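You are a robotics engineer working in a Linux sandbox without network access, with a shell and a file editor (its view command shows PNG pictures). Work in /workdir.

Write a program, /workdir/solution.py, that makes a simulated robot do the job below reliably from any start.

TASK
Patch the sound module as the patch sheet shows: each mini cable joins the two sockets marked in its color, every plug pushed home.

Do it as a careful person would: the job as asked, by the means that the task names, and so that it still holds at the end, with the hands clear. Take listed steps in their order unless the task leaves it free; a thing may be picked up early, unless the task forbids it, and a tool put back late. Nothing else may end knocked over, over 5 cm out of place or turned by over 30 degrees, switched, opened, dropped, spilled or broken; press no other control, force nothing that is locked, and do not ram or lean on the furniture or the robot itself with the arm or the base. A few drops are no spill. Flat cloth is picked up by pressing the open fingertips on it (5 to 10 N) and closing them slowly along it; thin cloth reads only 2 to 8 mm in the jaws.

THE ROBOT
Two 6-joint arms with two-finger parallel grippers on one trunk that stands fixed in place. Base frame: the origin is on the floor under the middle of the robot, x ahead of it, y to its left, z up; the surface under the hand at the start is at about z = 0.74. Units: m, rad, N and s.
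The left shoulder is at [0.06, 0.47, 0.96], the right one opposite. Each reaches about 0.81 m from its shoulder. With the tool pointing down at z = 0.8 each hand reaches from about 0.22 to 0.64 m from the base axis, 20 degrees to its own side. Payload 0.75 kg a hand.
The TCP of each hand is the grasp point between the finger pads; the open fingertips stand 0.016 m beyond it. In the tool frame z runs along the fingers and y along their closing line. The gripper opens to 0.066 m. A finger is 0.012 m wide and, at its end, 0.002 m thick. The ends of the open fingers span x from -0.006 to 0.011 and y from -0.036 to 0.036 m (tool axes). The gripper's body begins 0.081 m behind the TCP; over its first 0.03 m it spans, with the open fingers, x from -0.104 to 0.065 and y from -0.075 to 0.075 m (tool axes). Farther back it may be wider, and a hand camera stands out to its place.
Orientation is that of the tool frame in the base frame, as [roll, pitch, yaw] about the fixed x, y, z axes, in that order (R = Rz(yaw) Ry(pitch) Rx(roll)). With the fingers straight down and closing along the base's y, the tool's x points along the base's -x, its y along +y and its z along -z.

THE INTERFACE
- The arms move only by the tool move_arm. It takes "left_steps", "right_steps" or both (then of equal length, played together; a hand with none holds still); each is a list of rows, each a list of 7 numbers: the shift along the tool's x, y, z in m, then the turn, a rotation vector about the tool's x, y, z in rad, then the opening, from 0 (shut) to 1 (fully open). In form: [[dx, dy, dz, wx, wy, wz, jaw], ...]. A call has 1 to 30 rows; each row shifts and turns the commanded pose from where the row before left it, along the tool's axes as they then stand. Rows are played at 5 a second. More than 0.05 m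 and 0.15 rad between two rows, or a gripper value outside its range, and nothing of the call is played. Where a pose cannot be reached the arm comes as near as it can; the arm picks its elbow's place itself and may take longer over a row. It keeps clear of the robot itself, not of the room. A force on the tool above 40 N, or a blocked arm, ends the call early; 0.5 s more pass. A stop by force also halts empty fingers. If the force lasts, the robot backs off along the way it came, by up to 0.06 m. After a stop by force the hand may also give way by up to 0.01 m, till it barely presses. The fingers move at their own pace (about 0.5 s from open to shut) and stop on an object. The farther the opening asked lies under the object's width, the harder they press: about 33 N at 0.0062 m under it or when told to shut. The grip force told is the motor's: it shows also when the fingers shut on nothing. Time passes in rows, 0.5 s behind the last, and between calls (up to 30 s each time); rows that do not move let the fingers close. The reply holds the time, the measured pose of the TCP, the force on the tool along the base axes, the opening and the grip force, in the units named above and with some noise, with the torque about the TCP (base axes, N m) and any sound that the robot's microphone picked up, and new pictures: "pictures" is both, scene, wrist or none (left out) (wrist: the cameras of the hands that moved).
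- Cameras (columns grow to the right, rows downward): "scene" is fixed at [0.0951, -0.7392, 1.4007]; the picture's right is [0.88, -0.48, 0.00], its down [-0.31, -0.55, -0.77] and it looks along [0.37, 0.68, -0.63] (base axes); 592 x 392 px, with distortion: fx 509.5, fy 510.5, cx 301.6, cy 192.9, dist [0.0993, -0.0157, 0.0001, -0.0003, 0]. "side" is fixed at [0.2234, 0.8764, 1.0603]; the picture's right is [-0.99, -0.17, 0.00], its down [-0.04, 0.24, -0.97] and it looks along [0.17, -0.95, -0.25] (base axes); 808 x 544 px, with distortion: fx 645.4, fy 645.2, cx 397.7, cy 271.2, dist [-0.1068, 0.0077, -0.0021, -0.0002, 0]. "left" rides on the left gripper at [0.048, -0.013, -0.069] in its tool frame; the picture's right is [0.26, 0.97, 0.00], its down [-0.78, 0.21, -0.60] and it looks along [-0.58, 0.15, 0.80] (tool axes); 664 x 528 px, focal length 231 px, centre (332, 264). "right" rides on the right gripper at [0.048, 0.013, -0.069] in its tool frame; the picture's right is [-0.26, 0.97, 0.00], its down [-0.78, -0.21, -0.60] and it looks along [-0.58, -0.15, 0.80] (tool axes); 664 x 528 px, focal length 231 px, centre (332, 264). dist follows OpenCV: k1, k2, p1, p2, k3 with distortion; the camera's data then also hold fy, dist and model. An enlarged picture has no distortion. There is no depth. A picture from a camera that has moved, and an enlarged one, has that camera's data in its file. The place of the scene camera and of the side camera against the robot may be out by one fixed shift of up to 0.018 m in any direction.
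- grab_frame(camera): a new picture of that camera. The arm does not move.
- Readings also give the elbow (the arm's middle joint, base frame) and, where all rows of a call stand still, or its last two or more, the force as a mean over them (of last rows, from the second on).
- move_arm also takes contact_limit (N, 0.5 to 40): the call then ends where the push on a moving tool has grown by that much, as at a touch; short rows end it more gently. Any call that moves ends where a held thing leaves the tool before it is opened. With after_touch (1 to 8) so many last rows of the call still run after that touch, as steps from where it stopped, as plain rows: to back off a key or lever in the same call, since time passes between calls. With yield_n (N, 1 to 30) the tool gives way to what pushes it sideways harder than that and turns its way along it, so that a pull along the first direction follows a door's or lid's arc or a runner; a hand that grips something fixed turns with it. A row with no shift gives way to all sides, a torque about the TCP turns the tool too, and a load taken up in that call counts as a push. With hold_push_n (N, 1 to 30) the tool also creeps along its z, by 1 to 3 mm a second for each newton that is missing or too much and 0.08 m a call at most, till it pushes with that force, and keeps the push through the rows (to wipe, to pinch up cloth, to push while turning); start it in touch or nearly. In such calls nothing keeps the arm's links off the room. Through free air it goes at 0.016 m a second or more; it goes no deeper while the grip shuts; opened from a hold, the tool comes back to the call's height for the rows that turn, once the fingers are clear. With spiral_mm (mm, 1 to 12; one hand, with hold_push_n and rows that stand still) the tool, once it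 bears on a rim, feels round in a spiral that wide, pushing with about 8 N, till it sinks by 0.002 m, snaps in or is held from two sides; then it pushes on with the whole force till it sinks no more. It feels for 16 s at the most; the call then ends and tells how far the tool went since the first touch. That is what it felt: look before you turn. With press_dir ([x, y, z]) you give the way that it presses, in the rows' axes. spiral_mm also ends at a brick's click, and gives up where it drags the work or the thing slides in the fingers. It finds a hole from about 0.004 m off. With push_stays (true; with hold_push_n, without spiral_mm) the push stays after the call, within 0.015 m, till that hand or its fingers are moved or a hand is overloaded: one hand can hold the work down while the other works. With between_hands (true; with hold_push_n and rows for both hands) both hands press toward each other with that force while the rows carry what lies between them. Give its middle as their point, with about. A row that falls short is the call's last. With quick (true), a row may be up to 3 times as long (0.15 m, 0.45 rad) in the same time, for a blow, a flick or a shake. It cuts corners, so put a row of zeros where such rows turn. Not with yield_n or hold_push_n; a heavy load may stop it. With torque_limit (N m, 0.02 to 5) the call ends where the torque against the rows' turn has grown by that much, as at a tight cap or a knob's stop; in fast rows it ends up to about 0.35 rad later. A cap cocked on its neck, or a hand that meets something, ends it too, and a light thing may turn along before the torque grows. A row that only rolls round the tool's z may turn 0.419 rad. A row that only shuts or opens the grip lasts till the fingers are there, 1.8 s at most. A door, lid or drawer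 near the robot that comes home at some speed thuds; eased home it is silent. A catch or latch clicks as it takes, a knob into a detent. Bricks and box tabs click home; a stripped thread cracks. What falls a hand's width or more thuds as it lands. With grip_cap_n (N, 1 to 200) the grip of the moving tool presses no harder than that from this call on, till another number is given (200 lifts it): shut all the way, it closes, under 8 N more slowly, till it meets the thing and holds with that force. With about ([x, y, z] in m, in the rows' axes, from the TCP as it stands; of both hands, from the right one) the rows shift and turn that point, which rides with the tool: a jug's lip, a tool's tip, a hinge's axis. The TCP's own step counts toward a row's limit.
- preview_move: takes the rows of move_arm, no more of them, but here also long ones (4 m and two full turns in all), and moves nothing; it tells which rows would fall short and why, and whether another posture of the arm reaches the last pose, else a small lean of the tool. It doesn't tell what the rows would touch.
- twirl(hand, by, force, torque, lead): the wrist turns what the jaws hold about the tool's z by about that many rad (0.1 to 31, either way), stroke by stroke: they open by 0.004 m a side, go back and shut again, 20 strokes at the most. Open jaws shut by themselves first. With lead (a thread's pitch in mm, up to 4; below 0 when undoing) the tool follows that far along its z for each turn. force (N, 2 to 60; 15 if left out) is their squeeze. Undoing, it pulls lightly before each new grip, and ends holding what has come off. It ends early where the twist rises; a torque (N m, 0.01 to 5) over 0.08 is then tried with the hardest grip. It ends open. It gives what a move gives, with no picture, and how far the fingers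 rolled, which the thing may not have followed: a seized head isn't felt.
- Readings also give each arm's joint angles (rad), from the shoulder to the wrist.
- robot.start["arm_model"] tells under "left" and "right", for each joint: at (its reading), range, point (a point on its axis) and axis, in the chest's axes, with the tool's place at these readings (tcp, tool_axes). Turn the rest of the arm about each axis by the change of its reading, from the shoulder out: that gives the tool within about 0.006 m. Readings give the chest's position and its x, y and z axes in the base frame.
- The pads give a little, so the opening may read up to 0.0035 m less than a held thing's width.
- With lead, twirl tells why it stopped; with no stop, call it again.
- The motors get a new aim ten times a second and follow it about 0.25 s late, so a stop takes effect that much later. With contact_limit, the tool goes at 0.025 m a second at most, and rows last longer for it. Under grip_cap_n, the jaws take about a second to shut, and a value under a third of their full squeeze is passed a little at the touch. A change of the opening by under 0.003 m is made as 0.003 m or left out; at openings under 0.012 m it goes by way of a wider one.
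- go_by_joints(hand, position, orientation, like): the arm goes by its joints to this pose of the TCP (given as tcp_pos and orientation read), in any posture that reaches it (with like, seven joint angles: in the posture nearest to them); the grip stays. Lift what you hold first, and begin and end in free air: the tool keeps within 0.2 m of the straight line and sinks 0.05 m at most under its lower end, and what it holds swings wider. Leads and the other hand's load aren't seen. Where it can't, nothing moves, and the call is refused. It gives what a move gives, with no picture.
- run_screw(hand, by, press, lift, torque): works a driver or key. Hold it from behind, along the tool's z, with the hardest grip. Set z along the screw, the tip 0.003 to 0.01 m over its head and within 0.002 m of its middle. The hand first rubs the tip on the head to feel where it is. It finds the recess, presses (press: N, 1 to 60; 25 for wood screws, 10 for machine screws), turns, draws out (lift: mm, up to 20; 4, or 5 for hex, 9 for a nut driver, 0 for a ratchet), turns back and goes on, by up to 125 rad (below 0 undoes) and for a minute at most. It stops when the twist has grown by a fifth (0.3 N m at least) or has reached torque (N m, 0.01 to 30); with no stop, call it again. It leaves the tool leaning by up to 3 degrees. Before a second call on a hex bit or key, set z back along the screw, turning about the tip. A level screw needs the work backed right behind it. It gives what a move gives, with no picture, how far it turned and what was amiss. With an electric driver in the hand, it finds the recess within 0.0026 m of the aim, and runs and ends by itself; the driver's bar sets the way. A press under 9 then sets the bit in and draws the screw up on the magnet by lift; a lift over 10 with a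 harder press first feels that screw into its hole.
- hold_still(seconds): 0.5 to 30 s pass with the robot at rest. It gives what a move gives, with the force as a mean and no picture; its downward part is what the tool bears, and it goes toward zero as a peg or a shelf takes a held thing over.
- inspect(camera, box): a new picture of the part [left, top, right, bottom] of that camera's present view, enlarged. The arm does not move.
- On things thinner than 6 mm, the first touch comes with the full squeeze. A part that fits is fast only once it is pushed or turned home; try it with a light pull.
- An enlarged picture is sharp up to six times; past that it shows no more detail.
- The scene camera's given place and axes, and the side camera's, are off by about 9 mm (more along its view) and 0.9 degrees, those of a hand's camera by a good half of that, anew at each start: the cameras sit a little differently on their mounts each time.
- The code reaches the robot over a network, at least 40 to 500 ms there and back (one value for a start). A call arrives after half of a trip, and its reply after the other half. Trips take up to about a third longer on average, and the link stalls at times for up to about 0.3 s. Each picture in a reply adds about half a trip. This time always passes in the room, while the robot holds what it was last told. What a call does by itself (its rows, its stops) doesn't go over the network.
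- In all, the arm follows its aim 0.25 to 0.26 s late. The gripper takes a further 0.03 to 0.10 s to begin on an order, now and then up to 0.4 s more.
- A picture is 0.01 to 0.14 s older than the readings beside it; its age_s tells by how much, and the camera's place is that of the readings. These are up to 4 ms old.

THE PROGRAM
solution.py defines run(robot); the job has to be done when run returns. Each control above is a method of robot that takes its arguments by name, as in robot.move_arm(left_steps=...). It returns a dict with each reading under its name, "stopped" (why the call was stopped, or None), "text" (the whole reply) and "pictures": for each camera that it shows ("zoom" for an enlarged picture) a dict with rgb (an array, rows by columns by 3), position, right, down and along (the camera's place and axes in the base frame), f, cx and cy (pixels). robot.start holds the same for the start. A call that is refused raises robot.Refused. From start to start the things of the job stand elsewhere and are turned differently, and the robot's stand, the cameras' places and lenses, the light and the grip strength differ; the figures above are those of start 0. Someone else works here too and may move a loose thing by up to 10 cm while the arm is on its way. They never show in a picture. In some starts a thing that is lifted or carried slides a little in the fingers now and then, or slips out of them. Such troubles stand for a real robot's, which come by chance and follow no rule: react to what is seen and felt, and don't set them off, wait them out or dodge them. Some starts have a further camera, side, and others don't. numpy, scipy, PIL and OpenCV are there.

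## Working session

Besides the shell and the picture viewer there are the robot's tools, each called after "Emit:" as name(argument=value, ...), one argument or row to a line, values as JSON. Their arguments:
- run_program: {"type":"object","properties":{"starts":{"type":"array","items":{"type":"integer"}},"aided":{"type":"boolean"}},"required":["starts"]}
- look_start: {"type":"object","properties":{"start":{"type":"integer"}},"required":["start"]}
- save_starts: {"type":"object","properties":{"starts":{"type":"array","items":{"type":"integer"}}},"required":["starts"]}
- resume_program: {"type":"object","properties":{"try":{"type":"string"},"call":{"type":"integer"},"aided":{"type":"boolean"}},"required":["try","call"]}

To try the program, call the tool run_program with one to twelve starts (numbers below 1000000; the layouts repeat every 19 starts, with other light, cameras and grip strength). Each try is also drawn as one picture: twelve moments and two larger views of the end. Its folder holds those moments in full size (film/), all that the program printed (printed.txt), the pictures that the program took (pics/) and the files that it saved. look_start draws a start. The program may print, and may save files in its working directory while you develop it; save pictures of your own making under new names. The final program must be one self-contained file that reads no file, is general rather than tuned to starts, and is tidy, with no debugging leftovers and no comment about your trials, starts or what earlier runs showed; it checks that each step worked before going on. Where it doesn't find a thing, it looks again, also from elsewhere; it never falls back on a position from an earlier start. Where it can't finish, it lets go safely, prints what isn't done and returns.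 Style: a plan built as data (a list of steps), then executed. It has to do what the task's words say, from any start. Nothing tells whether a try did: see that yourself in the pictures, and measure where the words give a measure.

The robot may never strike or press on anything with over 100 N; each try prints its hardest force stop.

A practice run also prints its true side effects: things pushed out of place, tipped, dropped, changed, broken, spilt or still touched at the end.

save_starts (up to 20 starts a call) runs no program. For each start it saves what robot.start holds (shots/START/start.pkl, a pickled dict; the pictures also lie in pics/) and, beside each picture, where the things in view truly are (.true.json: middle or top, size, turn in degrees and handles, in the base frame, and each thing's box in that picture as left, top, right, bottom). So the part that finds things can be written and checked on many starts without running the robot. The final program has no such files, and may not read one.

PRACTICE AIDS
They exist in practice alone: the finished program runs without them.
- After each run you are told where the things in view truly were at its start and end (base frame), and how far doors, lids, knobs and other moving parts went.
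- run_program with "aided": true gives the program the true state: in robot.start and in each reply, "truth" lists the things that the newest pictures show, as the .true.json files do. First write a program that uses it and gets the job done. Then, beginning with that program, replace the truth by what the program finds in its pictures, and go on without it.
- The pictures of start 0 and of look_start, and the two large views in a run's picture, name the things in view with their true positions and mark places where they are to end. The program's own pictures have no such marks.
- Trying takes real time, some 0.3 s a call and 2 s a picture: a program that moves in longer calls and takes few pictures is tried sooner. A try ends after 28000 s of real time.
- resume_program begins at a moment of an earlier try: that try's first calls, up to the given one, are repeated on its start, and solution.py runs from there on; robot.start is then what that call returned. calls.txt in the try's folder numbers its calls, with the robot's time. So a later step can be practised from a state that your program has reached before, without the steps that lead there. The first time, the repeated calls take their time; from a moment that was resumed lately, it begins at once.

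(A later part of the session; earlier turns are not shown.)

```bash
cd /workdir; cat src/d_board.py src/e_plug.py
```

```text
# ------------------------------------------- the panel, the sheet, the fingers

TABLE_Z, PANEL_Z = 0.74, 0.785
SHEET_SLOPE, SHEET_FOOT, SHEET_TOP, SHEET_SIDE = 61 * DEG, -0.204, 0.097, 0.21
# Sockets as (row, column): row 0 is at the front, column 0 on the left.
SOCKETS = [(row, column) for row in range(3) for column in range(6) if row < 2 or column > 3]


def edge(start, end, light, count):
    """Rows of (point, tangent, direction to the light side) along a straight edge."""
    return np.c_[np.linspace(start, end, count), np.tile([*unit(np.subtract(end, start)), *light], (count, 1))]


def edge_pixels(picture, pose, edges):
    """Pixels of edge points, their normals in the picture, and pixels per metre across them."""
    points, tangents, light = edges[:, :3], edges[:, 3:6], edges[:, 6:]
    seen = picture.pixel(carry(pose, points))
    across = unit((picture.pixel(carry(pose, points + 1e-4 * tangents)) - seen)[:, ::-1] * (1, -1))
    scale = ((picture.pixel(carry(pose, points + 1e-4 * light)) - seen) * across).sum(1) * 1e4
    return seen, across * np.sign(scale)[:, None], abs(scale)


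def fit_edges(picture, pose, edges, reaches, stiffness=(1e4,) * 3 + (1e2,) * 3, anchor=None):
    """Pull a rigid model's edges onto the picture's: its pose in the camera, hits and hit rate."""
    offsets = np.linspace(-1, 1, 25)
    for reach in reaches:
        seen, across, scale = edge_pixels(picture, pose, edges)
        shown = picture.shows(seen, 4) & (carry(pose, edges[:, :3])[:, 2] > 0.02) & picture.clear(seen)
        if shown.sum() < 20:
            return pose, 0, 0
        points, seen, across = edges[shown, :3], seen[shown], across[shown]
        span = np.maximum(scale[shown] * reach, 2.5)
        line = seen[:, None] + across[:, None] * np.outer(span, offsets)[..., None]
        light, dark = (sample(picture.level, line + sign * across[:, None]) for sign in (1, -1))
        rise = (light - dark) / light.mean(1, keepdims=True)
        offset, strength = peaks(rise * (1 - 0.4 * offsets ** 2), offsets)
        found, sharp = seen + across * (offset * span)[:, None], strength > 0.08
        for narrowing in 0.7 ** np.arange(6):
            placed = carry(pose, points)
            miss = ((found - picture.pixel(placed)) * across).sum(1)
            slope = picture.slope(placed, across)
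            weight = sharp / (1 + (miss / np.maximum(0.4, 0.5 * span * narrowing)) ** 2) ** 2
            pose = stepped(pose, np.c_[slope, np.cross(placed, slope)], miss, weight, stiffness, anchor)
    hits = sharp & (abs(miss) < 0.8)
    return pose, hits.sum(), np.average(hits, weights=scale[shown].clip(1, 4000))


def stepped(pose, slopes, misses, weights, stiffness, anchor=None):
    """The pose after one least-squares step; a stiffness holds it toward the anchor."""
    drift = np.eye(4) if anchor is None else pose @ inverse(anchor)
    pull = slopes.T * weights
    step = np.linalg.solve(pull @ slopes + np.diag(stiffness),
                           pull @ misses - stiffness * np.r_[drift[:3, 3], rotation_vector(drift)])
    return frame(rotation(step[3:]), step[:3]) @ pose


class Board:
    """A light, flat face with the sockets as dark dots, column lines, headers and a border.

    Its frame has x along the columns, y to the left and z out of the face.
    """

    def __init__(self, pitch, radius, header, back, side):
        self.pitch, self.radius = np.array(pitch), radius
        self.dots = np.array([[(r - 1) * pitch[0], (2.5 - c) * pitch[1], 0] for r, c in SOCKETS])
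        turns = about(Z, np.arange(16) * np.pi / 8)
        edges = [np.c_[dot + radius * turns[..., 0], turns[..., 1], turns[..., 0]] for dot in self.dots]
        front, rear = header + 0.004, back - 0.005
        for sign in (-1, 1):
            for y in np.arange(-2, 3) * pitch[1] + sign * 0.0004:
                edges.append(edge((front, y, 0), (rear, y, 0), sign * Y, 10))
            edges.append(edge((front, sign * side, 0), (rear, sign * side, 0), -sign * Y, 20))
        for y in (np.arange(6) - 2.5) * pitch[1]:
            edges.append(edge((header, y - 0.4 * pitch[1], 0), (header, y + 0.4 * pitch[1], 0), X, 8))
        self.edges = np.vstack(edges + [edge((back, -0.95 * side, 0), (back, 0.95 * side, 0), -X, 30)])

    def dot(self, socket):
        return self.dots[SOCKETS.index(socket)]

    def fit(self, picture, pose):
        return fit_edges(picture, pose, self.edges, (0.003, 0.002, 0.001, 0.001))

    def dark_dots(self, picture, guess, spread):
        """Places in the guessed plane where the picture shows dots of the right size."""
        cell = self.radius / 6
        half = self.pitch * (1.6, 3.1) + spread
        x, y = np.meshgrid(*(np.arange(-h, h, cell / 2) for h in half), indexing="ij")
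        pixels = picture.pixel(carry(guess, np.stack([x, y, 0 * x], -1)))
        flat = np.where(picture.shows(pixels), np.log(sample(picture.level, pixels)), 0)
        flat = blur(cv2.resize(flat, None, fx=0.5, fy=0.5, interpolation=cv2.INTER_AREA), 0.8)
        cells = np.stack(np.indices(flat.shape)[::-1], -1)
        contrast = np.sort([sample(flat, cells + 8.5 * way) - sample(flat, cells + 4 * way)
                            for way in about(Z, np.arange(12) * np.pi / 6)[:, :2, 0]], 0).clip(None, 0.6)
        score = contrast[1] - 0.3 * (contrast[10] - contrast[1]) + 0.1 * contrast.mean(0).clip(0)
        tops = np.argwhere((score == cv2.dilate(score, np.ones((11, 11)))) & (score > 0.04))
        return (tops[np.argsort(-score[tuple(tops.T)])[:40]] + 0.25) * cell - half

    @staticmethod
    def pose_from_dots(picture, guess, dots, pixels):
        pose, dots, across = guess, np.repeat(dots, 2, 0), np.tile(np.eye(2), (len(dots), 1))
        for narrowing in 0.6 ** np.arange(8):
            placed = carry(pose, dots)
            metres = placed[:, 2] / picture.focus
            miss = ((np.repeat(pixels, 2, 0) - picture.pixel(placed)) * across).sum(1) * metres
            slope = picture.slope(placed, across) * metres[:, None]
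            weight = 1 / (1 + (miss / (0.03 * narrowing + 0.001)) ** 2)
            pose = stepped(pose, np.c_[slope, np.cross(placed, slope)], miss, weight, (1e-3,) * 3 + (1e-4,) * 3, guess)
        return pose

    def settle(self, picture, pose, pixels):
        """Fit the board from a rough pose: first to the nearest of the dots at these pixels, then to edges."""
        rays, eye = picture.ray(pixels) @ pose[:3, :3], inverse(pose)[:3, 3]
        gaps = length(self.dots[:, None] - eye + rays * eye[2] / rays[:, 2:])
        near = gaps.min(1, initial=1) < 0.011
        if near.sum() >= 4:
            pose = self.pose_from_dots(picture, pose, self.dots[near], pixels[gaps.argmin(1)[near]])
        return self.fit(picture, pose)

    def find(self, picture, guess, spread, marks=()):
        """The board's pose in the camera's frame, within spread of the guess, or None.

        marks are pairs of a point on the board and the colour that it has.
        """
        places = self.dark_dots(picture, guess, spread)
        pixels = picture.pixel(carry(guess, np.c_[places, np.zeros(len(places))]))
        seen, model = places @ (1, 1j), self.dots[:, :2] @ (1, 1j)
        matches = set()
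        for a, b in itertools.permutations(seen, 2):
            twist = (b - a) / (1j * self.pitch[1])
            if abs(abs(twist) - 1) > 0.25 or abs(np.angle(twist)) > 0.45:
                continue
            for dot in model[abs(model - a) < 1.3 * spread]:
                gaps = abs((a + twist * (model - dot))[:, None] - seen)
                near = gaps.min(1) < 0.005 + 0.05 * abs(model - dot)
                if near.sum() >= 3:
                    matches.add(tuple(np.where(near, gaps.argmin(1), -1)))
        steps = [step for step in (seen[:5, None] - model).ravel() if abs(step) < min(spread, 0.045)]
        starts = [guess @ shift((step.real, step.imag, 0)) for step in [0j] + steps[:5]]
        starts += [self.pose_from_dots(picture, guess, self.dots[match >= 0], pixels[match[match >= 0]])
                   for match in map(np.array, sorted(matches, key=lambda m: m.count(-1))[:4])]
        likeness = {colour: picture.likeness(colour) for _, colour in marks}

        def merit(fit):
            spots = [(picture.pixel(carry(fit[0], [point])), colour) for point, colour in marks]
            shares = [sample(likeness[colour], spot)[0] for spot, colour in spots if picture.shows(spot) & picture.clear(spot)]
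            return fit[1] * fit[2] * (0.3 + np.mean(shares + [0.5]))

        def best_of(starts):
            return max([fit for start in starts for fit in (self.fit(picture, start), self.settle(picture, start, pixels))], key=merit)

        best = best_of(starts)
        # The pattern repeats: where the guess is loose, the neighbouring readings must fit worse.
        for _ in range(4 if spread > 0.02 else 0):
            rival = best_of([best[0] @ shift([*step, 0]) for step in [(0, 1), (0, -1), (1, 0), (-1, 0)] * self.pitch])
            if merit(rival) <= merit(best):
                break
            best = rival
        self.last = best  # DEV
        as_guessed = length(carry(best[0], self.dots) - carry(guess, self.dots)).max() < 0.006
        return best[0] if best[1] >= (70 if spread > 0.02 else 30) and best[2] >= (0.25 if as_guessed else 0.45) else None


PANEL = Board((0.046, 0.048), 0.0061, header=-0.0761, back=0.073, side=0.1485)
SHEET = Board((0.0472, 0.0622), 0.0085, header=-0.0747, back=0.064, side=0.188)


def finger_edges(opening, sign):
    """The outline of one finger's end as the hand's camera sees it, in the tool frame."""
    edges = np.vstack([edge((0.0008, 0, 0.016), (0.0075, 0, 0.016), Z, 10),
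                       edge((-0.0013, 0, 0.014), (-0.0062, 0, -0.014), -X, 12),
                       edge((0.0117, -0.0012, 0.010), (0.0155, 0.0042, -0.006), X + Y, 10)])
    edges[:, 1] += opening / 2
    return edges * np.tile((1, sign, 1), 3)


def finger_corners(opening, sign):
    """Points whose hull is what one finger hides from the hand's camera."""
    corners = np.array([(-0.001, 0, 0.0165), (0.009, 0, 0.0165), (-0.013, 0, -0.052),
                        (0.023, 0.015, -0.038), (0, 0.04, -0.05)])
    return (corners + opening / 2 * Y) * (1, sign, 1)


def find_mount(pictures, mount, opening):
    """The camera's true pose in the tool frame, from where it sees the open fingertips before various backgrounds; or None."""
    edges = np.vstack([finger_edges(opening, sign) for sign in (-1, 1)])
    tool = inverse(mount)
    across = 2.5 * edge_pixels(pictures[0], tool, edges)[1]
    tries = np.transpose(combinations(*[np.linspace(-1, 1, 29)] * 3))
    shifts = tries * (0.015, 0.015, 0.027)
    pixels = pictures[0].pixel(carry(tool, edges[:, :3]) + shifts[:, None])
    rises = [(sample(picture.level, pixels + across) - sample(picture.level, pixels - across)) / np.median(picture.level)
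             for picture in pictures]
    best = shift(shifts[(np.clip(rises, -0.1, 0.5).mean((0, 2)) - 0.04 * length(tries) ** 2).argmax()]) @ tool
    pose, _, rate = max((fit_edges(picture, best, edges, (0.0012, 0.001, 0.001), (1e4,) * 3 + (5e3,) * 3, tool)
                         for picture in pictures), key=lambda fit: fit[2])
    return inverse(pose) if rate > 0.75 else None

# --------------------------------------------------------------------- plugs
# A plug's frame has its origin at the pin's tip and its z along the pin, away from the cable.

PIN, BARREL_END, PLUG_END = 0.014, 0.040, 0.050
PIN_RADIUS, BARREL_RADIUS = 0.00175, 0.0055
PLUG_MIDDLE = 0.027


def plug_frame(point, axis, back=0.0):
    """The frame of a plug whose axis passes through point, so far back from its tip."""
    return frame(aligning(Z, axis), point + back * axis)


def on_axis(plug, back):
    return plug[:3, 3] - np.multiply.outer(back, plug[:3, 2])


def near_rim(plug, eye):
    """The point of the barrel's front rim that is nearest to the eye."""
    middle = on_axis(plug, PIN)
    return middle + BARREL_RADIUS * np.cross(plug[:3, 2], unit(np.cross(eye - middle, plug[:3, 2])))


def plug_radius(back):
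    return np.interp(back, (0, 0.0025, PIN, PIN + 1e-6, BARREL_END, BARREL_END + 1e-6, PLUG_END, PLUG_END + 1e-6),
                     (0.001, PIN_RADIUS, PIN_RADIUS, BARREL_RADIUS, BARREL_RADIUS, 0.0045, 0.0028, PIN_RADIUS))


# Points of a plug's outline: how far back they lie, their angle round the axis from its near side, which way is
# outward (aside, ahead), and whether the plug's colour ends there.
BACKS, ROUND, ASIDE, AHEAD, COLOURED = np.transpose(
    [(back, sign * angle * DEG, sign * aside, ahead, coloured) for backs, angles, aside, ahead, coloured in (
        ([PIN + 2e-6], [25, 45, 62], 0, 1, 1),  # the front rim, against what is behind it
        ([PIN + 2e-6], [25, 45, 62], 0, 1, 0),  # its near arc, where the front face shows
        ([*np.linspace(0.0155, 0.0385, 9), 0.042, 0.045, 0.048], [90], 1, 0, 1),  # barrel and cone
        ([BARREL_END], [20, 45, 70], 0, -1, 0),  # the rear rim
        ([0.0035, 0.0065, 0.0095], [90], 1, 0, 0),  # the pin
        ([0.0012], [90], 1, 0.3, 0), ([0], [15, 45], 0, 1, 0))  # its tip
     for back in backs for angle in angles for sign in (-1, 1)])
RADII = plug_radius(BACKS)
WITHIN = np.r_[6:12, 6:len(BACKS)]  # the points within which the colour is looked for: the front face may be dark


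def outline_pixels(picture, tips, axes):
    """The outline of a plug, or of each of a stack, and steps of a millimetre outward from it."""
    tips, axes = tips[..., None, :], axes[..., None, :]
    side = unit(np.cross(axes, tips))
    near, middles = np.cross(axes, side), tips - BACKS[:, None] * axes
    far_arc = (AHEAD == 1) & ((COLOURED > 0) | (BACKS == 0)) & ((middles * axes).sum(-1) < 0)
    nearness = np.where(ASIDE, (RADII / abs((tips * near).sum(-1))).clip(0, 1), np.cos(ROUND) * np.where(far_arc, -1, 1))
    points = middles + RADII[:, None] * (np.sin(ROUND)[:, None] * side + nearness[..., None] * near)
    seen = picture.pixel(points)
    outward = unit(picture.pixel(points + 0.001 * (ASIDE[:, None] * side + AHEAD[:, None] * axes)) - seen)
    return seen, outward * 0.001 * picture.focus / length(middles)[..., None]


def contrast(picture, pixels, steps):
    """How unlike the picture is a step before and a step behind each pixel."""
    before, behind = sample(picture.smooth, pixels - steps), sample(picture.smooth, pixels + steps)
    return np.sqrt(2 * abs(before - behind).sum(-1) / (before + behind).sum(-1)).clip(0, 0.8)


def plug_merits(picture, likeness, tips, axes):
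    """How well each of a stack of plugs agrees with the picture's edges and colours; about 1 for a true one."""
    seen, outward = outline_pixels(picture, tips, axes)
    pixel = 1 / np.median(length(outward))
    edges = sum(contrast(picture, seen, step * outward) for step in (max(0.12, 0.6 * pixel), max(0.4, 1.2 * pixel)))
    gate = sample(likeness, seen - 2 * outward)[..., WITHIN] - sample(likeness, seen + 1.2 * outward)
    merits = np.where(COLOURED, 0.7 * gate + edges * (0.4 + 0.55 * gate.clip(0)), 0.65 * edges)
    return np.where(picture.shows(seen) & picture.clear(seen), merits, 0.4 + 0.45 * COLOURED).mean(-1)


def varied(plug, shifts, tilts):
    """Tips and axes of a plug whose middle is shifted and whose axis is tilted by these vectors."""
    axes = unit(plug[:3, 2] + tilts)
    return on_axis(plug, PLUG_MIDDLE) + shifts + PLUG_MIDDLE * axes, axes


def search_plug(picture, likeness, plug, ranges):
    """The plug near a guess that agrees best with the picture, found by differential evolution, and its merit.

    ranges are three vectors by which the guess may be shifted and two by which it may be tilted.
    """
    def placed(tries):
        return varied(plug, tries[..., :3] @ ranges[:3], tries[..., 3:] @ ranges[3:])

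    def merits(tries):
        return plug_merits(picture, likeness, *placed(tries)) - 0.03 * length(tries) ** 2

    chance, crowd = np.random.default_rng(0), 100
    tries = chance.uniform(-1, 1, (8 * crowd, 5))
    scores = merits(tries)
    tries, scores = tries[np.argsort(-scores)[:crowd]], np.sort(scores)[::-1][:crowd]
    for _ in range(36):
        a, b, leader = chance.integers([[crowd], [crowd], [crowd // 6]], size=(3, crowd))
        rivals = tries + chance.uniform(0.3, 0.9, (crowd, 1)) * (tries[np.argsort(-scores)[leader]] - tries + tries[a] - tries[b])
        rival_scores = merits(rivals)
        tries, scores = np.where((rival_scores > scores)[:, None], rivals, tries), np.maximum(rival_scores, scores)
    return plug_frame(*placed(tries[scores.argmax()])), scores.max()


def find_tip(picture, plug):
    """The pixel of the middle of the pin's tip, from its chamfered outline; None unless that is plain to see."""
    axis, side = plug[:3, 2], unit(np.cross(plug[:3, 2], plug[:3, 3]))
    near = np.cross(axis, side)
    backs, signs = combinations(np.array([0.0004, 0.001, 0.0016, 0.0022, 0.003]), (-1, 1))
    points = np.vstack([on_axis(plug, backs) + np.outer(signs * plug_radius(backs), side),
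                        plug[:3, 3] + np.outer((-0.0005, 0, 0.0005), side) + 0.0009 * np.sign(plug[:3, 3] @ axis) * near])
    steps = 0.0003 * np.vstack([np.outer(signs, side) + 0.3 * axis, [axis] * 3])
    onward, aside = np.linspace(-0.0016, 0.0016, 17), np.linspace(-0.0008, 0.0008, 9)
    points = points + np.outer(onward, axis)[:, None, None] + np.outer(aside, side)[:, None]
    scores = contrast(picture, picture.pixel(points), picture.pixel(points + steps) - picture.pixel(points)).clip(0, 0.6).mean(2)
    (onward,), (strength,) = peaks(scores.max(1)[None], onward)
    (aside,), _ = peaks(scores.max(0)[None], aside)
    seen = picture.pixel(plug[:3, 3] + onward * axis + aside * side)
    return seen if strength > 0.35 and abs(onward) < 0.0013 and picture.shows(seen, 3) else None


def refined(picture, plug, whole):
    """A plug that is nearly right, pulled onto the edges nearest to its outline; whole means that its tip shows."""
    def placed(step):
        return varied(plug, 0.0015 * step[:3], 0.03 * plug[:3, :2] @ step[3:])

    step, offsets = np.zeros(5), np.linspace(-1, 1, 21)
    for _ in range(2):
        seen, outward = outline_pixels(picture, *placed(step))
        scale, outward = length(outward).mean(), unit(outward)
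        span, noise = max(0.6 * scale, 2), 0.25 + 0.05 * scale
        lines = seen[:, None] + outward[:, None] * span * offsets[:, None]
        offset, strength = peaks(contrast(picture, lines, outward[:, None] * max(0.05 * scale, 0.7)) * (1 - 0.3 * offsets ** 2), offsets)
        found = seen + outward * (offset * span)[:, None]
        usable = picture.shows(seen, 3) & picture.clear(seen) & (strength > 0.15) & (BACKS > (0.002 if whole else 0.008))
        tip = find_tip(picture, plug_frame(*placed(step))) if whole and scale > 2 else None

        def misses(step):
            across = ((outline_pixels(picture, *placed(step))[0] - found) * outward).sum(1)
            return np.r_[across / noise, (0, 0) if tip is None else (picture.pixel(placed(step)[0]) - tip) / noise, step]

        for width in (4, 2.5, 1.5):
            miss = misses(step)
            slopes = np.transpose([100 * (misses(step + nudge) - miss) for nudge in np.eye(5) / 100])
            pull = slopes.T * np.r_[usable * (0.12 + 0.18 * COLOURED) / (1 + (miss[:-7] / width) ** 2) ** 2, 0.6, 0.6, np.ones(5)]
            step = step - np.linalg.solve(pull @ slopes, pull @ miss)
    refined.last = tip  # DEV
    return plug_frame(*placed(step))


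def softened(picture, likeness, plug):
    """A colour's likeness, blurred to suit a plug's distance. Deep shade may be of any colour."""
    shade = 0.5 * np.clip((45 - picture.level) / 20, 0, 1)
    return blur(np.maximum(likeness, shade), 0.0005 * picture.focus / length(plug[:3, 3]))


def fit_plug(picture, likeness, plug, ranges, whole=True):
    """A plug's frame in the camera and its merit, searched for around a guess."""
    plug, merit = search_plug(picture, softened(picture, likeness, plug), plug, ranges)
    fit_plug.rough = plug  # DEV
    return refined(picture, plug, whole), merit


def view_ranges(plug, depth, tilt):
    """Search ranges for a plug whose place in the picture is known better than its depth and its tilt."""
    sight = unit(on_axis(plug, PLUG_MIDDLE))
    side = unit(np.cross(plug[:3, 2], sight))
    return np.array([0.003 * side, 0.007 * np.cross(side, sight), depth * sight, 0.25 * side, tilt * np.cross(side, plug[:3, 2])])


@functools.cache
def plug_template(angle, cell):
    """Weights that reward a plug's colour on its body and punish it around; centred on its middle."""
    half = int(0.034 / cell) + 1
    x, y = (np.indices((6 * half + 3,) * 2) - (3 * half + 1)) * cell / 3
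    back = PLUG_MIDDLE - x * np.cos(angle) - y * np.sin(angle)
    aside = abs(y * np.cos(angle) - x * np.sin(angle))
    body = (back > PIN) & (back < 0.058) & (aside < plug_radius(back))
    around = (back > 0.005) & (back < 0.058) & (aside < 0.0095) & ((back < PIN - 0.001) | (aside > plug_radius(back) + 0.001))
    weights = (body / body.sum() - around / around.sum()).astype(np.float32)
    return 9 * cv2.resize(weights, (2 * half + 1,) * 2, interpolation=cv2.INTER_AREA)


def spot_plugs(picture, likeness, plane, spread, swing, scales):
    """Rough frames of plug-shaped patches in a plane, the likeliest first.

    They lie within spread of the plane's origin and point within swing of its x.
    """
    cell = 0.0014
    axis = np.arange(-spread - 0.035, spread + 0.035, cell)
    x, y = np.meshgrid(axis, axis, indexing="ij")
    points = carry(plane, np.stack([x, y, 0 * x], -1))
    pixels = picture.pixel(points)
    soft = blur(likeness, max(0.3, 0.4 * cell * picture.focus / length(plane[:3, 3])))
    flat = sample(soft, pixels) * picture.shows(pixels) * (np.hypot(x, y) < spread + 0.035)
    rows, columns = np.nonzero(blur(flat, 2) > 0.55)
    if not len(rows):
        return []
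    window = np.s_[max(0, rows.min() - 25):rows.max() + 25, max(0, columns.min() - 25):columns.max() + 25]
    flat, points = flat[window], points[window]
    angles = np.arange(-swing, swing + 0.01, 12 * DEG)
    kinds = list(itertools.product(angles, scales))
    scores = np.array([cv2.filter2D(flat, -1, plug_template(angle, cell / scale)) for angle, scale in kinds])
    best = scores.max(0)
    tops = np.argwhere((best == cv2.dilate(best, np.ones((13, 13)))) & (best > 0.33))
    plugs = []
    for i, j in tops[np.argsort(-best[tuple(tops.T)])[:4]]:
        angle, scale = kinds[scores[:, i, j].argmax()]
        plugs.append(plug_frame(points[i, j] / scale, plane[:3, :3] @ about(Z, angle)[:, 0], PLUG_MIDDLE))
    return plugs
```

```bash
cd /workdir; cat src/f_world.py src/g_rig.py src/h_survey.py
```

```text
# ------------------------------------------------------------------ obstacles

# The robot's deck and the arms' bases, as poses and half sizes.
BODY = [(shift((0, 0, 0.735)), (0.17, 0.65, 0.1))] + [(shift((0.06, y, 0.92)), (0.08, 0.08, 0.09)) for y in (-0.47, 0.47)]
MODULE_MIDDLE, MODULE_HALF = np.array([(-0.009, 0, -0.025), (0.092, 0.166, 0.025)])


class World:
    """What is known of the room: boxes for the arms to keep clear of."""

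    def __init__(self):
        self.panel = self.sheet = None
        self.wiring = {}  # for each colour, the two sockets that it is to join
        self.entered = {}  # for each socket that has a pin in it, the plug's colour
        self.seated = set()  # the sockets whose plugs are pushed home
        self.hanging = None  # a box round the cable that hangs from a hand, while the other one is after it

    def place_panel(self, sightings):
        turn = np.mean([rotation_vector(panel)[2] for panel in sightings])
        self.panel = frame(about(Z, turn), [*np.mean(sightings, 0)[:2, 3], PANEL_Z])

    def forget(self, socket):
        """Note that a socket is empty again."""
        del self.entered[socket]
        self.seated.discard(socket)

    def socket(self, socket):
        return carry(self.panel, PANEL.dot(socket))

    def over_module(self, places, margin):
        return (abs(carry(inverse(self.panel), places)[..., :2] - MODULE_MIDDLE[:2]) < MODULE_HALF[:2] + margin).all(-1)

    def plug_box(self, socket):
        return frame(self.panel[:3, :3], self.socket(socket) + 0.024 * Z), (0.005, 0.005, 0.024)

    def boxes(self, standing=None):
        """Poses and half sizes: the table, the robot's body, the module, its plugs and the sheet."""
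        boxes = [(shift((0.7, 0, TABLE_Z - 0.1)), (0.6, 1.5, 0.1))] + BODY
        if self.panel is not None:
            boxes += [(self.panel @ shift(MODULE_MIDDLE), MODULE_HALF),
                      (self.panel @ shift((0.052, 0.048, 0.009)), (0.011, 0.083, 0.009))]
            boxes += [self.plug_box(socket) for socket in (self.entered if standing is None else standing)]
        if self.sheet is not None:
            half = (SHEET_TOP - SHEET_FOOT) / 2
            boxes.append((self.sheet @ shift((SHEET_FOOT + half, 0, -0.1)), (half + 0.01, SHEET_SIDE + 0.015, 0.11)))
        return boxes

    def gaps(self, arm, joints, opening=None, boxes=None):
        """For each posture, the arm's gap to each box (last axis); negative where they overlap."""
        centres, radii = arm.spheres(joints, opening)
        gaps = []
        for pose, half in boxes or self.boxes():
            beyond = abs((centres - pose[:3, 3]) @ pose[:3, :3]) - half
            gaps.append((length(beyond.clip(0)) + beyond.max(-1).clip(None, 0) - radii).min(-1))
        return np.stack(gaps, -1)


def box_along(a, b, radius):
    return frame(aligning(Z, unit(b - a)), (a + b) / 2), (radius, radius, length(b - a) / 2)


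def crowding(gaps, room):
    """A cost that grows as gaps fall below room, and steeply where things overlap."""
    return (1 - gaps / room).clip(0) ** 2 + 300 * (-0.003 - gaps).clip(0)


def gap_between(arms, postures):
    """The least gap between the two arms, for each pair of postures."""
    (a, a_radii), (b, b_radii) = (arm.spheres(joints) for arm, joints in zip(arms, postures))
    return (length(a[..., :, None, :] - b[..., None, :, :]) - a_radii[:, None] - b_radii).min((-1, -2))


def shortfall(gaps, wanted):
    """How far gaps along a way fall below what is wanted, or below what its two ends have."""
    return max(0, (np.minimum(wanted, np.minimum(gaps[0], gaps[-1])) - gaps).max())


# ------------------------------------------------------------ moving, looking

ROW_SHIFT, ROW_TURN, CALL_ROWS = 0.047, 0.142, 28
CABLE_REACH = 0.21
# How far a way may be bowed up, bowed inward, and drawn toward the straight line.
DETOURS = sorted(itertools.product((0, 0.03, 0.07, 0.12, -0.04), (0, 0.04, 0.08, 0.13), (0, 0.06)), key=length)


def row_sizes(aims):
    """For each step of the arms' joint commands, its size as a share of what one row may have."""
    steps = np.array([arm.steps(aim) for arm, aim in aims.items()])
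    return np.maximum(length(steps[..., :3]) / ROW_SHIFT, length(steps[..., 3:]) / ROW_TURN).max(0)


def resampled(track, way, marks):
    return np.transpose([np.interp(marks, way, joint) for joint in track.T])


class Rig:
    """Both arms: straight moves, routes around obstacles, pushes, grips and pictures."""

    def __init__(self, robot, world):
        self.robot, self.world = robot, world
        self.arms = [Arm(name, robot.start) for name in HANDS]
        self.dropped = {}  # for each colour, where its cable was let go or lost
        self.time, self.snapped = 0.0, False  # the robot's time, and whether a plug has been heard to snap in
        self.chance, self.whim = np.random.default_rng(0), 0.0  # after trouble, choices vary a little

    def other(self, arm):
        return self.arms[arm is self.arms[0]]

    def holders(self):
        return [arm for arm in self.arms if arm.grip]

    def read(self, reply):
        self.time, self.snapped = reply["time"], self.snapped or "snap" in reply["text"]
        for arm in self.arms:
            arm.read(reply)
        return reply

    def check_grips(self):
        lost = [arm for arm in self.arms if arm.grip and arm.opening < 0.004]
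        for arm in lost:
            colour, arm.grip = arm.grip.colour, None
            self.dropped[colour] = arm.pose[:3, 3]
        if lost:
            raise Trouble(f"the {colour} cable slipped out of the {lost[0].name} hand")

    def command(self, aims, free=False, **options):
        """One call of move_arm through joint commands for some arms; returns its reply. Free moves touch nothing."""
        before = {arm: arm.joints for arm in aims}
        way = np.r_[0, np.cumsum(np.floor(row_sizes(aims) / 1.04) + 1)]  # a step that is too long is split
        aims = {arm: resampled(aim, way, np.arange(way[-1] + 1)) for arm, aim in aims.items()}
        rows = {arm.name + "_steps": [[*row, arm.jaw] for row in arm.steps(aim).tolist()] for arm, aim in aims.items()}
        reply = self.read(self.robot.move_arm(**rows, **options))
        short = re.search(r"out of reach.*?row (\d+)", reply["text"])
        for arm, aim in aims.items():
            aim = aim[:int(short[1])] if short else aim
            arm.lead = np.zeros(6) if reply["stopped"] else aim[-1] - arm.joints
            if free and not reply["stopped"]:
                arm.follow(before[arm], aim)
        return {**reply, "short": bool(short)}

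    def play(self, tracks, pace=0.85, eased=False, **options):
        """Play joint tracks of equal length, one for each moving arm.

        pace is the share of full speed. An eased move starts and ends softly, so that cables swing little.
        With a contact limit, tells whether a touch ended the move.
        """
        aims = {arm: arm.aims(track) for arm, track in tracks.items()}
        way = np.r_[0, np.cumsum(row_sizes(aims) + 1e-9)]
        rows = way[-1] / pace * (np.pi / 2 if eased else 1)
        calls = int(rows / CALL_ROWS) + 1
        shares = np.linspace(0, 1, int(rows / calls) + 2)
        for done in range(calls):
            marks = way[-1] * (done + (np.sin(shares * np.pi / 2) ** 2 if eased else shares)) / calls
            reply = self.command({arm: resampled(aim, way, marks) for arm, aim in aims.items()}, free=True, **options)
            astray = max(abs(arm.lead).max() for arm in aims)
            for arm in aims:
                arm.lead = arm.lead.clip(-arm.play(arm.joints), arm.play(arm.joints))
            self.check_grips()
            if reply["stopped"] and "contact_limit" in options:
                return True
            if reply["stopped"] or reply["short"] or astray > 0.1:
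                raise HeldUp(f"a move ended early ({reply['stopped'] or 'it fell short'})")
        return False

    def track(self, arm, poses):
        """Joints through poses that begin near the present one."""
        joints, margin = arm.solve(poses)
        if margin.min() < min(-0.12, arm.solve(arm.pose)[1] - 0.03) or abs(np.diff([arm.joints, *joints], axis=0)).max() > 0.6:
            raise Trouble(f"the {arm.name} hand cannot go straight there")
        return joints

    def straight(self, arm, pose, pace=0.6, **options):
        """Move the tool along a straight line."""
        return self.play({arm: self.track(arm, blend(arm.pose, pose, np.linspace(0, 1, 13)[1:]))}, pace, **options)

    def withdraw(self, arm, distance):
        """Draw the hand back along its fingers; where it lacks room, more upward or toward its shoulder."""
        rises, inward = combinations(np.array([0, 0.5, 1, 2, 6]), np.array([0, 1, 3]))
        ways = np.outer(rises, Z) + np.outer(inward, unit(arm.shoulder - arm.pose[:3, 3])) - arm.pose[:3, 2]
        poses = shift(distance * unit(ways)) @ arm.pose
        joints, margin = arm.solve(poses)
        other = self.other(arm)
        gaps = np.c_[self.world.gaps(arm, joints), gap_between((arm, other), (joints, other.joints))]
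        costs = 0.2 * np.sqrt(rises) + 0.8 * np.sqrt(inward) + crowding(gaps, 0.025).sum(1) + (1 - margin / 0.05).clip(0) ** 2
        self.straight(arm, poses[costs.argmin()], pace=0.4)

    def nudge(self, arm, turns, free=True):
        """Turn the shoulder and the wrist from where they stand by each row of turns; the other joints relax."""
        aims = arm.aims(arm.joints + turns)
        aims[1:] = np.where(SHOULDER + WRIST, aims[1:], arm.joints)
        if self.command({arm: aims}, free)["stopped"]:
            raise Trouble(f"the {arm.name} hand has met something")
        self.check_grips()

    def press(self, arm, poses, forces):
        """Go through poses, one a row, with the joints wound up to push straight down with these forces."""
        aims = arm.aims(self.track(arm, poses)) + np.outer([0, *forces], arm.give(-Z))
        reply = self.command({arm: aims})
        if reply["short"]:
            self.set_jaw(arm, arm.jaw * FULL_OPENING)
        self.check_grips()
        return reply

    def tether(self, places):
        """The length spanned by a cable that is held at both ends, for the hands at these places."""
        ends = [place for arm, place in zip(self.arms, places) if arm.grip]
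        held = [arm.grip.colour for arm in self.arms if arm.grip]
        ends += [self.world.socket(socket) + 0.02 * Z for socket, colour in self.world.entered.items() if [colour] == held]
        return length(ends[0] - ends[1]) if len(ends) == 2 else np.zeros(len(places[0]))

    def way(self, arm, goal, detour, floor):
        """The way to joint angles with a detour: its joints, its places, and its lack of room."""
        parts = np.linspace(0, 1, 25)
        joints = arm.joints + np.outer(parts, goal - arm.joints)
        poses = arm.links(joints)[0]
        if any(detour):
            up, inward, straighter = detour
            places = poses[:, :3, 3]
            bow = np.sin(np.pi * parts)[:, None] ** 0.7 * (up * Z + inward * level(arm.shoulder - places))
            swing = places - np.linspace(places[0], places[-1], len(parts))
            poses = shift(bow - swing * min(1, straighter / (length(swing).max() + 1e-9))) @ poses
            joints, margin = arm.solve(poses)
            if margin.min() < min(0, margin[0]) - 0.02 or abs(np.diff(joints, axis=0)).max() > 0.45:
                return joints, poses[:, :3, 3], np.inf
        lack = shortfall(self.world.gaps(arm, joints), 0.035) + shortfall(poses[:, 2, 3] - floor, 0)
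        if self.world.hanging and not arm.grip:
            lack += 0.3 * shortfall(self.world.gaps(arm, joints, boxes=[self.world.hanging]), 0.035)
        return joints, poses[:, :3, 3], lack

    def ways(self, goals, floor):
        """The joint tracks to goals with the least detours that leave room, and their lack of room."""
        way = functools.cache(lambda arm, detour: self.way(arm, goals.get(arm, arm.joints), detour, floor))
        choices = itertools.product(*(DETOURS if arm in goals else DETOURS[:1] for arm in self.arms))
        least, best = np.inf, None
        for detours in sorted(choices, key=lambda detours: length(detours).sum()):
            tracks, places, lacks = zip(*map(way, self.arms, detours))
            # A cable between the hands must not be drawn taut, nor get so slack that a loop of it catches on them.
            span = self.tether(places)
            lack = sum(lacks) + shortfall(CABLE_REACH - span, 0) + 0.2 * all(arm.grip for arm in self.arms) * shortfall(span, 0.19)
            if lack < least:
                lack += shortfall(gap_between(self.arms, tracks), 0.04)
            if lack < least:
                least, best = lack, tracks
            if least < 0.003:
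                break
        return {arm: track[1:] for arm, track in zip(self.arms, best) if arm in goals}, least

    def route(self, goals, floor=0.0):
        """Move arms to joint goals, clear of things and above a floor; together, or else one after the other."""
        tracks, lack = self.ways(goals, floor)
        if lack > 0.015 and len(goals) == 2:
            for first in self.arms:
                postures = [goals[arm] if arm is first else arm.joints for arm in self.arms]
                places = [arm.links(joints)[0][None, :3, 3] for arm, joints in zip(self.arms, postures)]
                early, early_lack = self.ways({first: goals[first]}, floor)
                if early_lack < 0.01 and gap_between(self.arms, postures) > 0.04 and self.tether(places) < CABLE_REACH + 0.02:
                    self.play(early, eased=bool(first.grip))
                    tracks, lack = self.ways(goals, floor)
                    break
        if lack > 0.035:
            raise Trouble("there is no clear way for the hands")
        with self.retracing(tracks):
            self.play(tracks, eased=any(arm.grip for arm in goals))

    @contextlib.contextmanager
    def retracing(self, tracks):
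        """If the arms are held up on these tracks, take them a little way back; all the way if a cable joins them."""
        try:
            yield
        except HeldUp:
            reached = np.argmin(sum(length(track - arm.joints) for arm, track in tracks.items()))
            first = 0 if len(self.holders()) == 2 else max(0, reached - 5)
            self.play({arm: track[first:reached + 1][::-1] for arm, track in tracks.items()}, pace=0.5)
            raise

    def cheapest(self, arm, poses, costs, what, room=0.03, further=lambda joints: 0):
        """The joints of the reachable pose that costs least, obstacles and further costs included."""
        joints, margin = arm.solve(poses)
        costs = costs + cramp(margin) + self.whim * self.chance.normal(size=len(margin))
        best = np.argsort(costs)[:150]
        costs = costs[best] + 2 * crowding(self.world.gaps(arm, joints[best]), room).sum(-1) + further(joints[best])
        if costs.min() == np.inf:
            raise Trouble(f"the {arm.name} hand cannot reach {what}")
        return joints[best[costs.argmin()]]

    def wait(self, seconds):
        self.read(self.robot.hold_still(seconds=seconds))
        self.check_grips()

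    def set_jaw(self, arm, opening, **options):
        """Open or shut the fingers where the hand stands, with the joints relaxed."""
        arm.jaw = opening / FULL_OPENING
        self.command({arm: np.array([arm.joints + arm.lead, arm.joints])}, **options)

    def look(self, arm, target=None, size=0.0):
        """A picture from the hand, enlarged to about size metres around a target; fingers marked as hidden."""
        if target is None:
            picture = Picture(self.robot.grab_frame(camera=arm.name)["pictures"][arm.name])
        else:
            point, lens = carry(inverse(arm.pose @ arm.mount), target), arm.lens
            half = lens.size / 2 * min(1, size * lens.focus / max(point[2], 0.05) / lens.size[1])
            middle = np.clip(lens.pixel(point), half, lens.size - half)
            box = np.r_[middle - half, middle + half].round().astype(int).tolist()
            picture = Picture(self.robot.inspect(camera=arm.name, box=box)["pictures"]["zoom"])
            for sign in [-arm.side] if arm.grip else [-1, 1]:
                picture.hide(carry(inverse(arm.mount), finger_corners(arm.opening, sign)))
        picture.pose = arm.pose @ arm.mount
        return picture


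def cramp(margin):
    """A cost for postures near the joints' limits; infinite beyond them."""
    return np.where(margin > 0, (1 - margin / 0.25).clip(0) ** 2, np.inf)


# ------------------------------------------------------------- finding things

def levelled(camera, board, slope=0.0):
    """A board's pose in the base frame, with the tilt error of the camera's pose taken out."""
    seen = camera @ board
    up = seen[:3, :3] @ (np.sin(slope), 0, np.cos(slope))
    return shift(camera[:3, 3]) @ frame(aligning(up, Z)) @ shift(-camera[:3, 3]) @ seen


# How a plug is searched for: how far it may be turned in its expected plane and tilted out of it, how much nearer
# it may be than that plane, and the least merit that convinces.
Search = collections.namedtuple("Search", "swing tilt scales merit")
LYING_ANYWHERE, LYING_NEAR = Search(np.pi, 0.12, (1, 1.2), 0.8), Search(36 * DEG, 0.04, (0.85, 1, 1.18), 0.74)
HANGING_ANYWHERE = Search(72 * DEG, 0.5, (0.5, 0.64, 0.8, 1, 1.25, 1.55), 0.76)
HANGING_NEAR = Search(36 * DEG, 0.4, (0.85, 1, 1.18), 0.84)


def plugs_in(picture, colour, plane, spread, search):
    """Plugs of a colour in a picture, as frames in the base frame, the most convincing first."""
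    likeness, plane = picture.likeness(colour), inverse(picture.pose) @ plane
    fits = [fit_plug(picture, likeness, plug, view_ranges(plug, 0.2 * length(plug[:3, 3]), search.tilt))
            for plug in spot_plugs(picture, likeness, plane, spread, search.swing, search.scales)]
    plugs_in.last = fits  # DEV
    least = max([search.merit] + [merit - 0.2 for _, merit in fits])
    return [picture.pose @ plug for plug, merit in sorted(fits, key=lambda fit: -fit[1]) if merit > least]


class Survey:
    """Finds the module, the sheet and the loose cables with the hands' cameras."""

    def __init__(self, rig):
        self.rig, self.world, self.arms = rig, rig.world, rig.arms
        self.lying = {}

    def view(self, arm, target, distance, pitch=0.0):
        """Joints that point the hand at a target from a distance, near the wished pitch."""
        turns, tilts, rolls, ways = combinations(np.arange(-90, 91, 15) * DEG, np.arange(-15, 46, 7.5) * DEG,
                                                 np.arange(-90, 91, 30) * DEG, distance * np.array([1, 1.2, 1.45]))
        poses = frame(attitude(turns, pitch + tilts, rolls), target) @ shift(np.outer(-ways, Z) - 0.02 * X)
        wished = attitude(0, pitch)
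        costs = 3 * length(poses[:, :3, 2] - wished[:, 2]) + length(poses[:, :3, 0] - wished[:, 0]) + 2 * ways / distance
        return self.rig.cheapest(arm, poses, costs, "a view", room=0.06)

    def find_module(self):
        """Find the panel from above, and see where each camera sits on its hand."""
        guess, panels, unseen = shift((0.43, 0, PANEL_Z)), [], list(self.arms)
        for pitch, x in ((8, 0.32), (-5, 0.3), (25, 0.34), (15, 0.26)):
            self.rig.route({arm: arm.solve(frame(attitude(0, pitch * DEG), (x, 0.13 * arm.side, 1.1)))[0]
                            for arm in self.arms})
            for arm in self.arms:
                picture = self.rig.look(arm)
                mount = find_mount([picture, arm.lens], arm.mount, arm.opening) if arm in unseen else None
                if mount is not None:
                    arm.mount = mount
                    unseen.remove(arm)
                camera = arm.pose @ arm.mount
                panel = PANEL.find(picture, inverse(camera) @ guess, 0.17)
                if panel is not None:
                    panels.append(levelled(camera, panel))
            if len(panels) >= 2 and not unseen:
                break
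        if unseen or not panels or np.ptp(panels, axis=0)[:3, 3].max() > 0.06:
            raise Trouble("the module was not seen clearly")
        self.world.place_panel(panels)

    def read_sheet(self):
        """Find the sheet behind the module and read which sockets each colour joins."""
        guess = frame(about(Y, -SHEET_SLOPE), self.world.panel[:3, 3] + (0.22, 0, 0.135))
        self.world.sheet = guess @ shift(0.04 * Z)
        for arm in sorted(self.arms, key=lambda arm: -arm.side * guess[1, 3]) * 2:
            other = self.rig.other(arm)
            self.rig.route({arm: self.view(arm, guess[:3, 3], 0.36, 60 * DEG), other: other.home})
            picture = self.rig.look(arm, guess[:3, 3] - 0.02 * Z, 0.46)
            sheet = SHEET.find(picture, inverse(picture.pose) @ guess, 0.13)
            if sheet is None:
                continue
            guess = levelled(picture.pose, sheet, SHEET_SLOPE)
            guess[2, 3] = TABLE_Z - SHEET_FOOT * np.sin(SHEET_SLOPE)
            self.world.sheet = guess
            discs = picture.pixel(carry(sheet, SHEET.dots[:, None] + 0.004 * about(Z, np.arange(6))[..., 0]))
            if not (picture.shows(discs) & picture.clear(discs)).all():
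                continue
            shares = {colour: sample(picture.likeness(colour), discs).mean(1) for colour in COLOURS}
            wiring = {colour: [socket for socket, part in zip(SOCKETS, share) if part > 0.6]
                      for colour, share in shares.items() if share.max() > 0.6}
            if wiring and all(len(sockets) == 2 for sockets in wiring.values()):
                self.world.wiring = wiring
                return
        raise Trouble("the patch sheet could not be read")

    def places(self):
        """Places to search: beside the module first, then all around it and on it."""
        return [carry(self.world.panel, (x, y, TABLE_Z - PANEL_Z))
                for x, y in ((-0.05, 0.3), (-0.05, -0.3), (-0.15, 0.2), (-0.15, -0.2), (-0.15, 0), (0.08, 0.27),
                             (0.08, -0.27), (-0.14, 0.42), (-0.14, -0.42), (0.03, 0.45), (0.03, -0.45), (0, 0.08), (0, -0.08))]

    def note_plugs(self, picture, colour, place, spread):
        """The loose plugs of a colour that lie around a place; remembers where they are."""
        plugs, eye = plugs_in(picture, colour, shift([*place[:2], TABLE_Z + 0.008]), spread, LYING_ANYWHERE), picture.pose[:3, 3]
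        for socket in set(self.world.wiring[colour]) & set(self.world.entered):
            standing = self.world.socket(socket) + 0.015 * Z
            plugs = [plug for plug in plugs if length(np.cross(unit(on_axis(plug, PLUG_MIDDLE) - eye), standing - eye)) > 0.025]
        if plugs:
            self.lying[colour] = np.mean([on_axis(plug, PLUG_MIDDLE) for plug in plugs[:2]], 0)
        return plugs[:2]

    def find_cables(self):
        """Look at the table on both sides of the module and note where the plugs lie."""
        places = dict(zip(self.arms, self.places()))
        self.rig.route({arm: self.view(arm, place, 0.3, 5 * DEG) for arm, place in places.items()})
        for arm, place in places.items():
            picture = self.rig.look(arm, place, 0.46)
            for colour in self.world.wiring:
                self.note_plugs(picture, colour, place, 0.24)

    def search(self, colour):
        """Look for a cable where it fell or last lay, then all around; yields pictures and the plugs in them."""
        known = [self.rig.dropped.pop(colour, None), self.lying.get(colour)]
        for place in [place for place in known if place is not None] + self.places():
            place = np.array([*place[:2], TABLE_Z])
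            arm = min(self.arms, key=lambda arm: length(place - arm.shoulder))
            other = self.rig.other(arm)
            arm.jaw, other.jaw, arm.grip, other.grip = 1.0, 1.0, None, None
            self.rig.route({arm: self.view(arm, place, 0.22 if self.world.over_module(place, 0.03) else 0.15), other: other.home})
            picture = self.rig.look(arm, place, 0.26)
            plugs = self.note_plugs(picture, colour, place, 0.16)
            if plugs:
                yield picture, plugs
```

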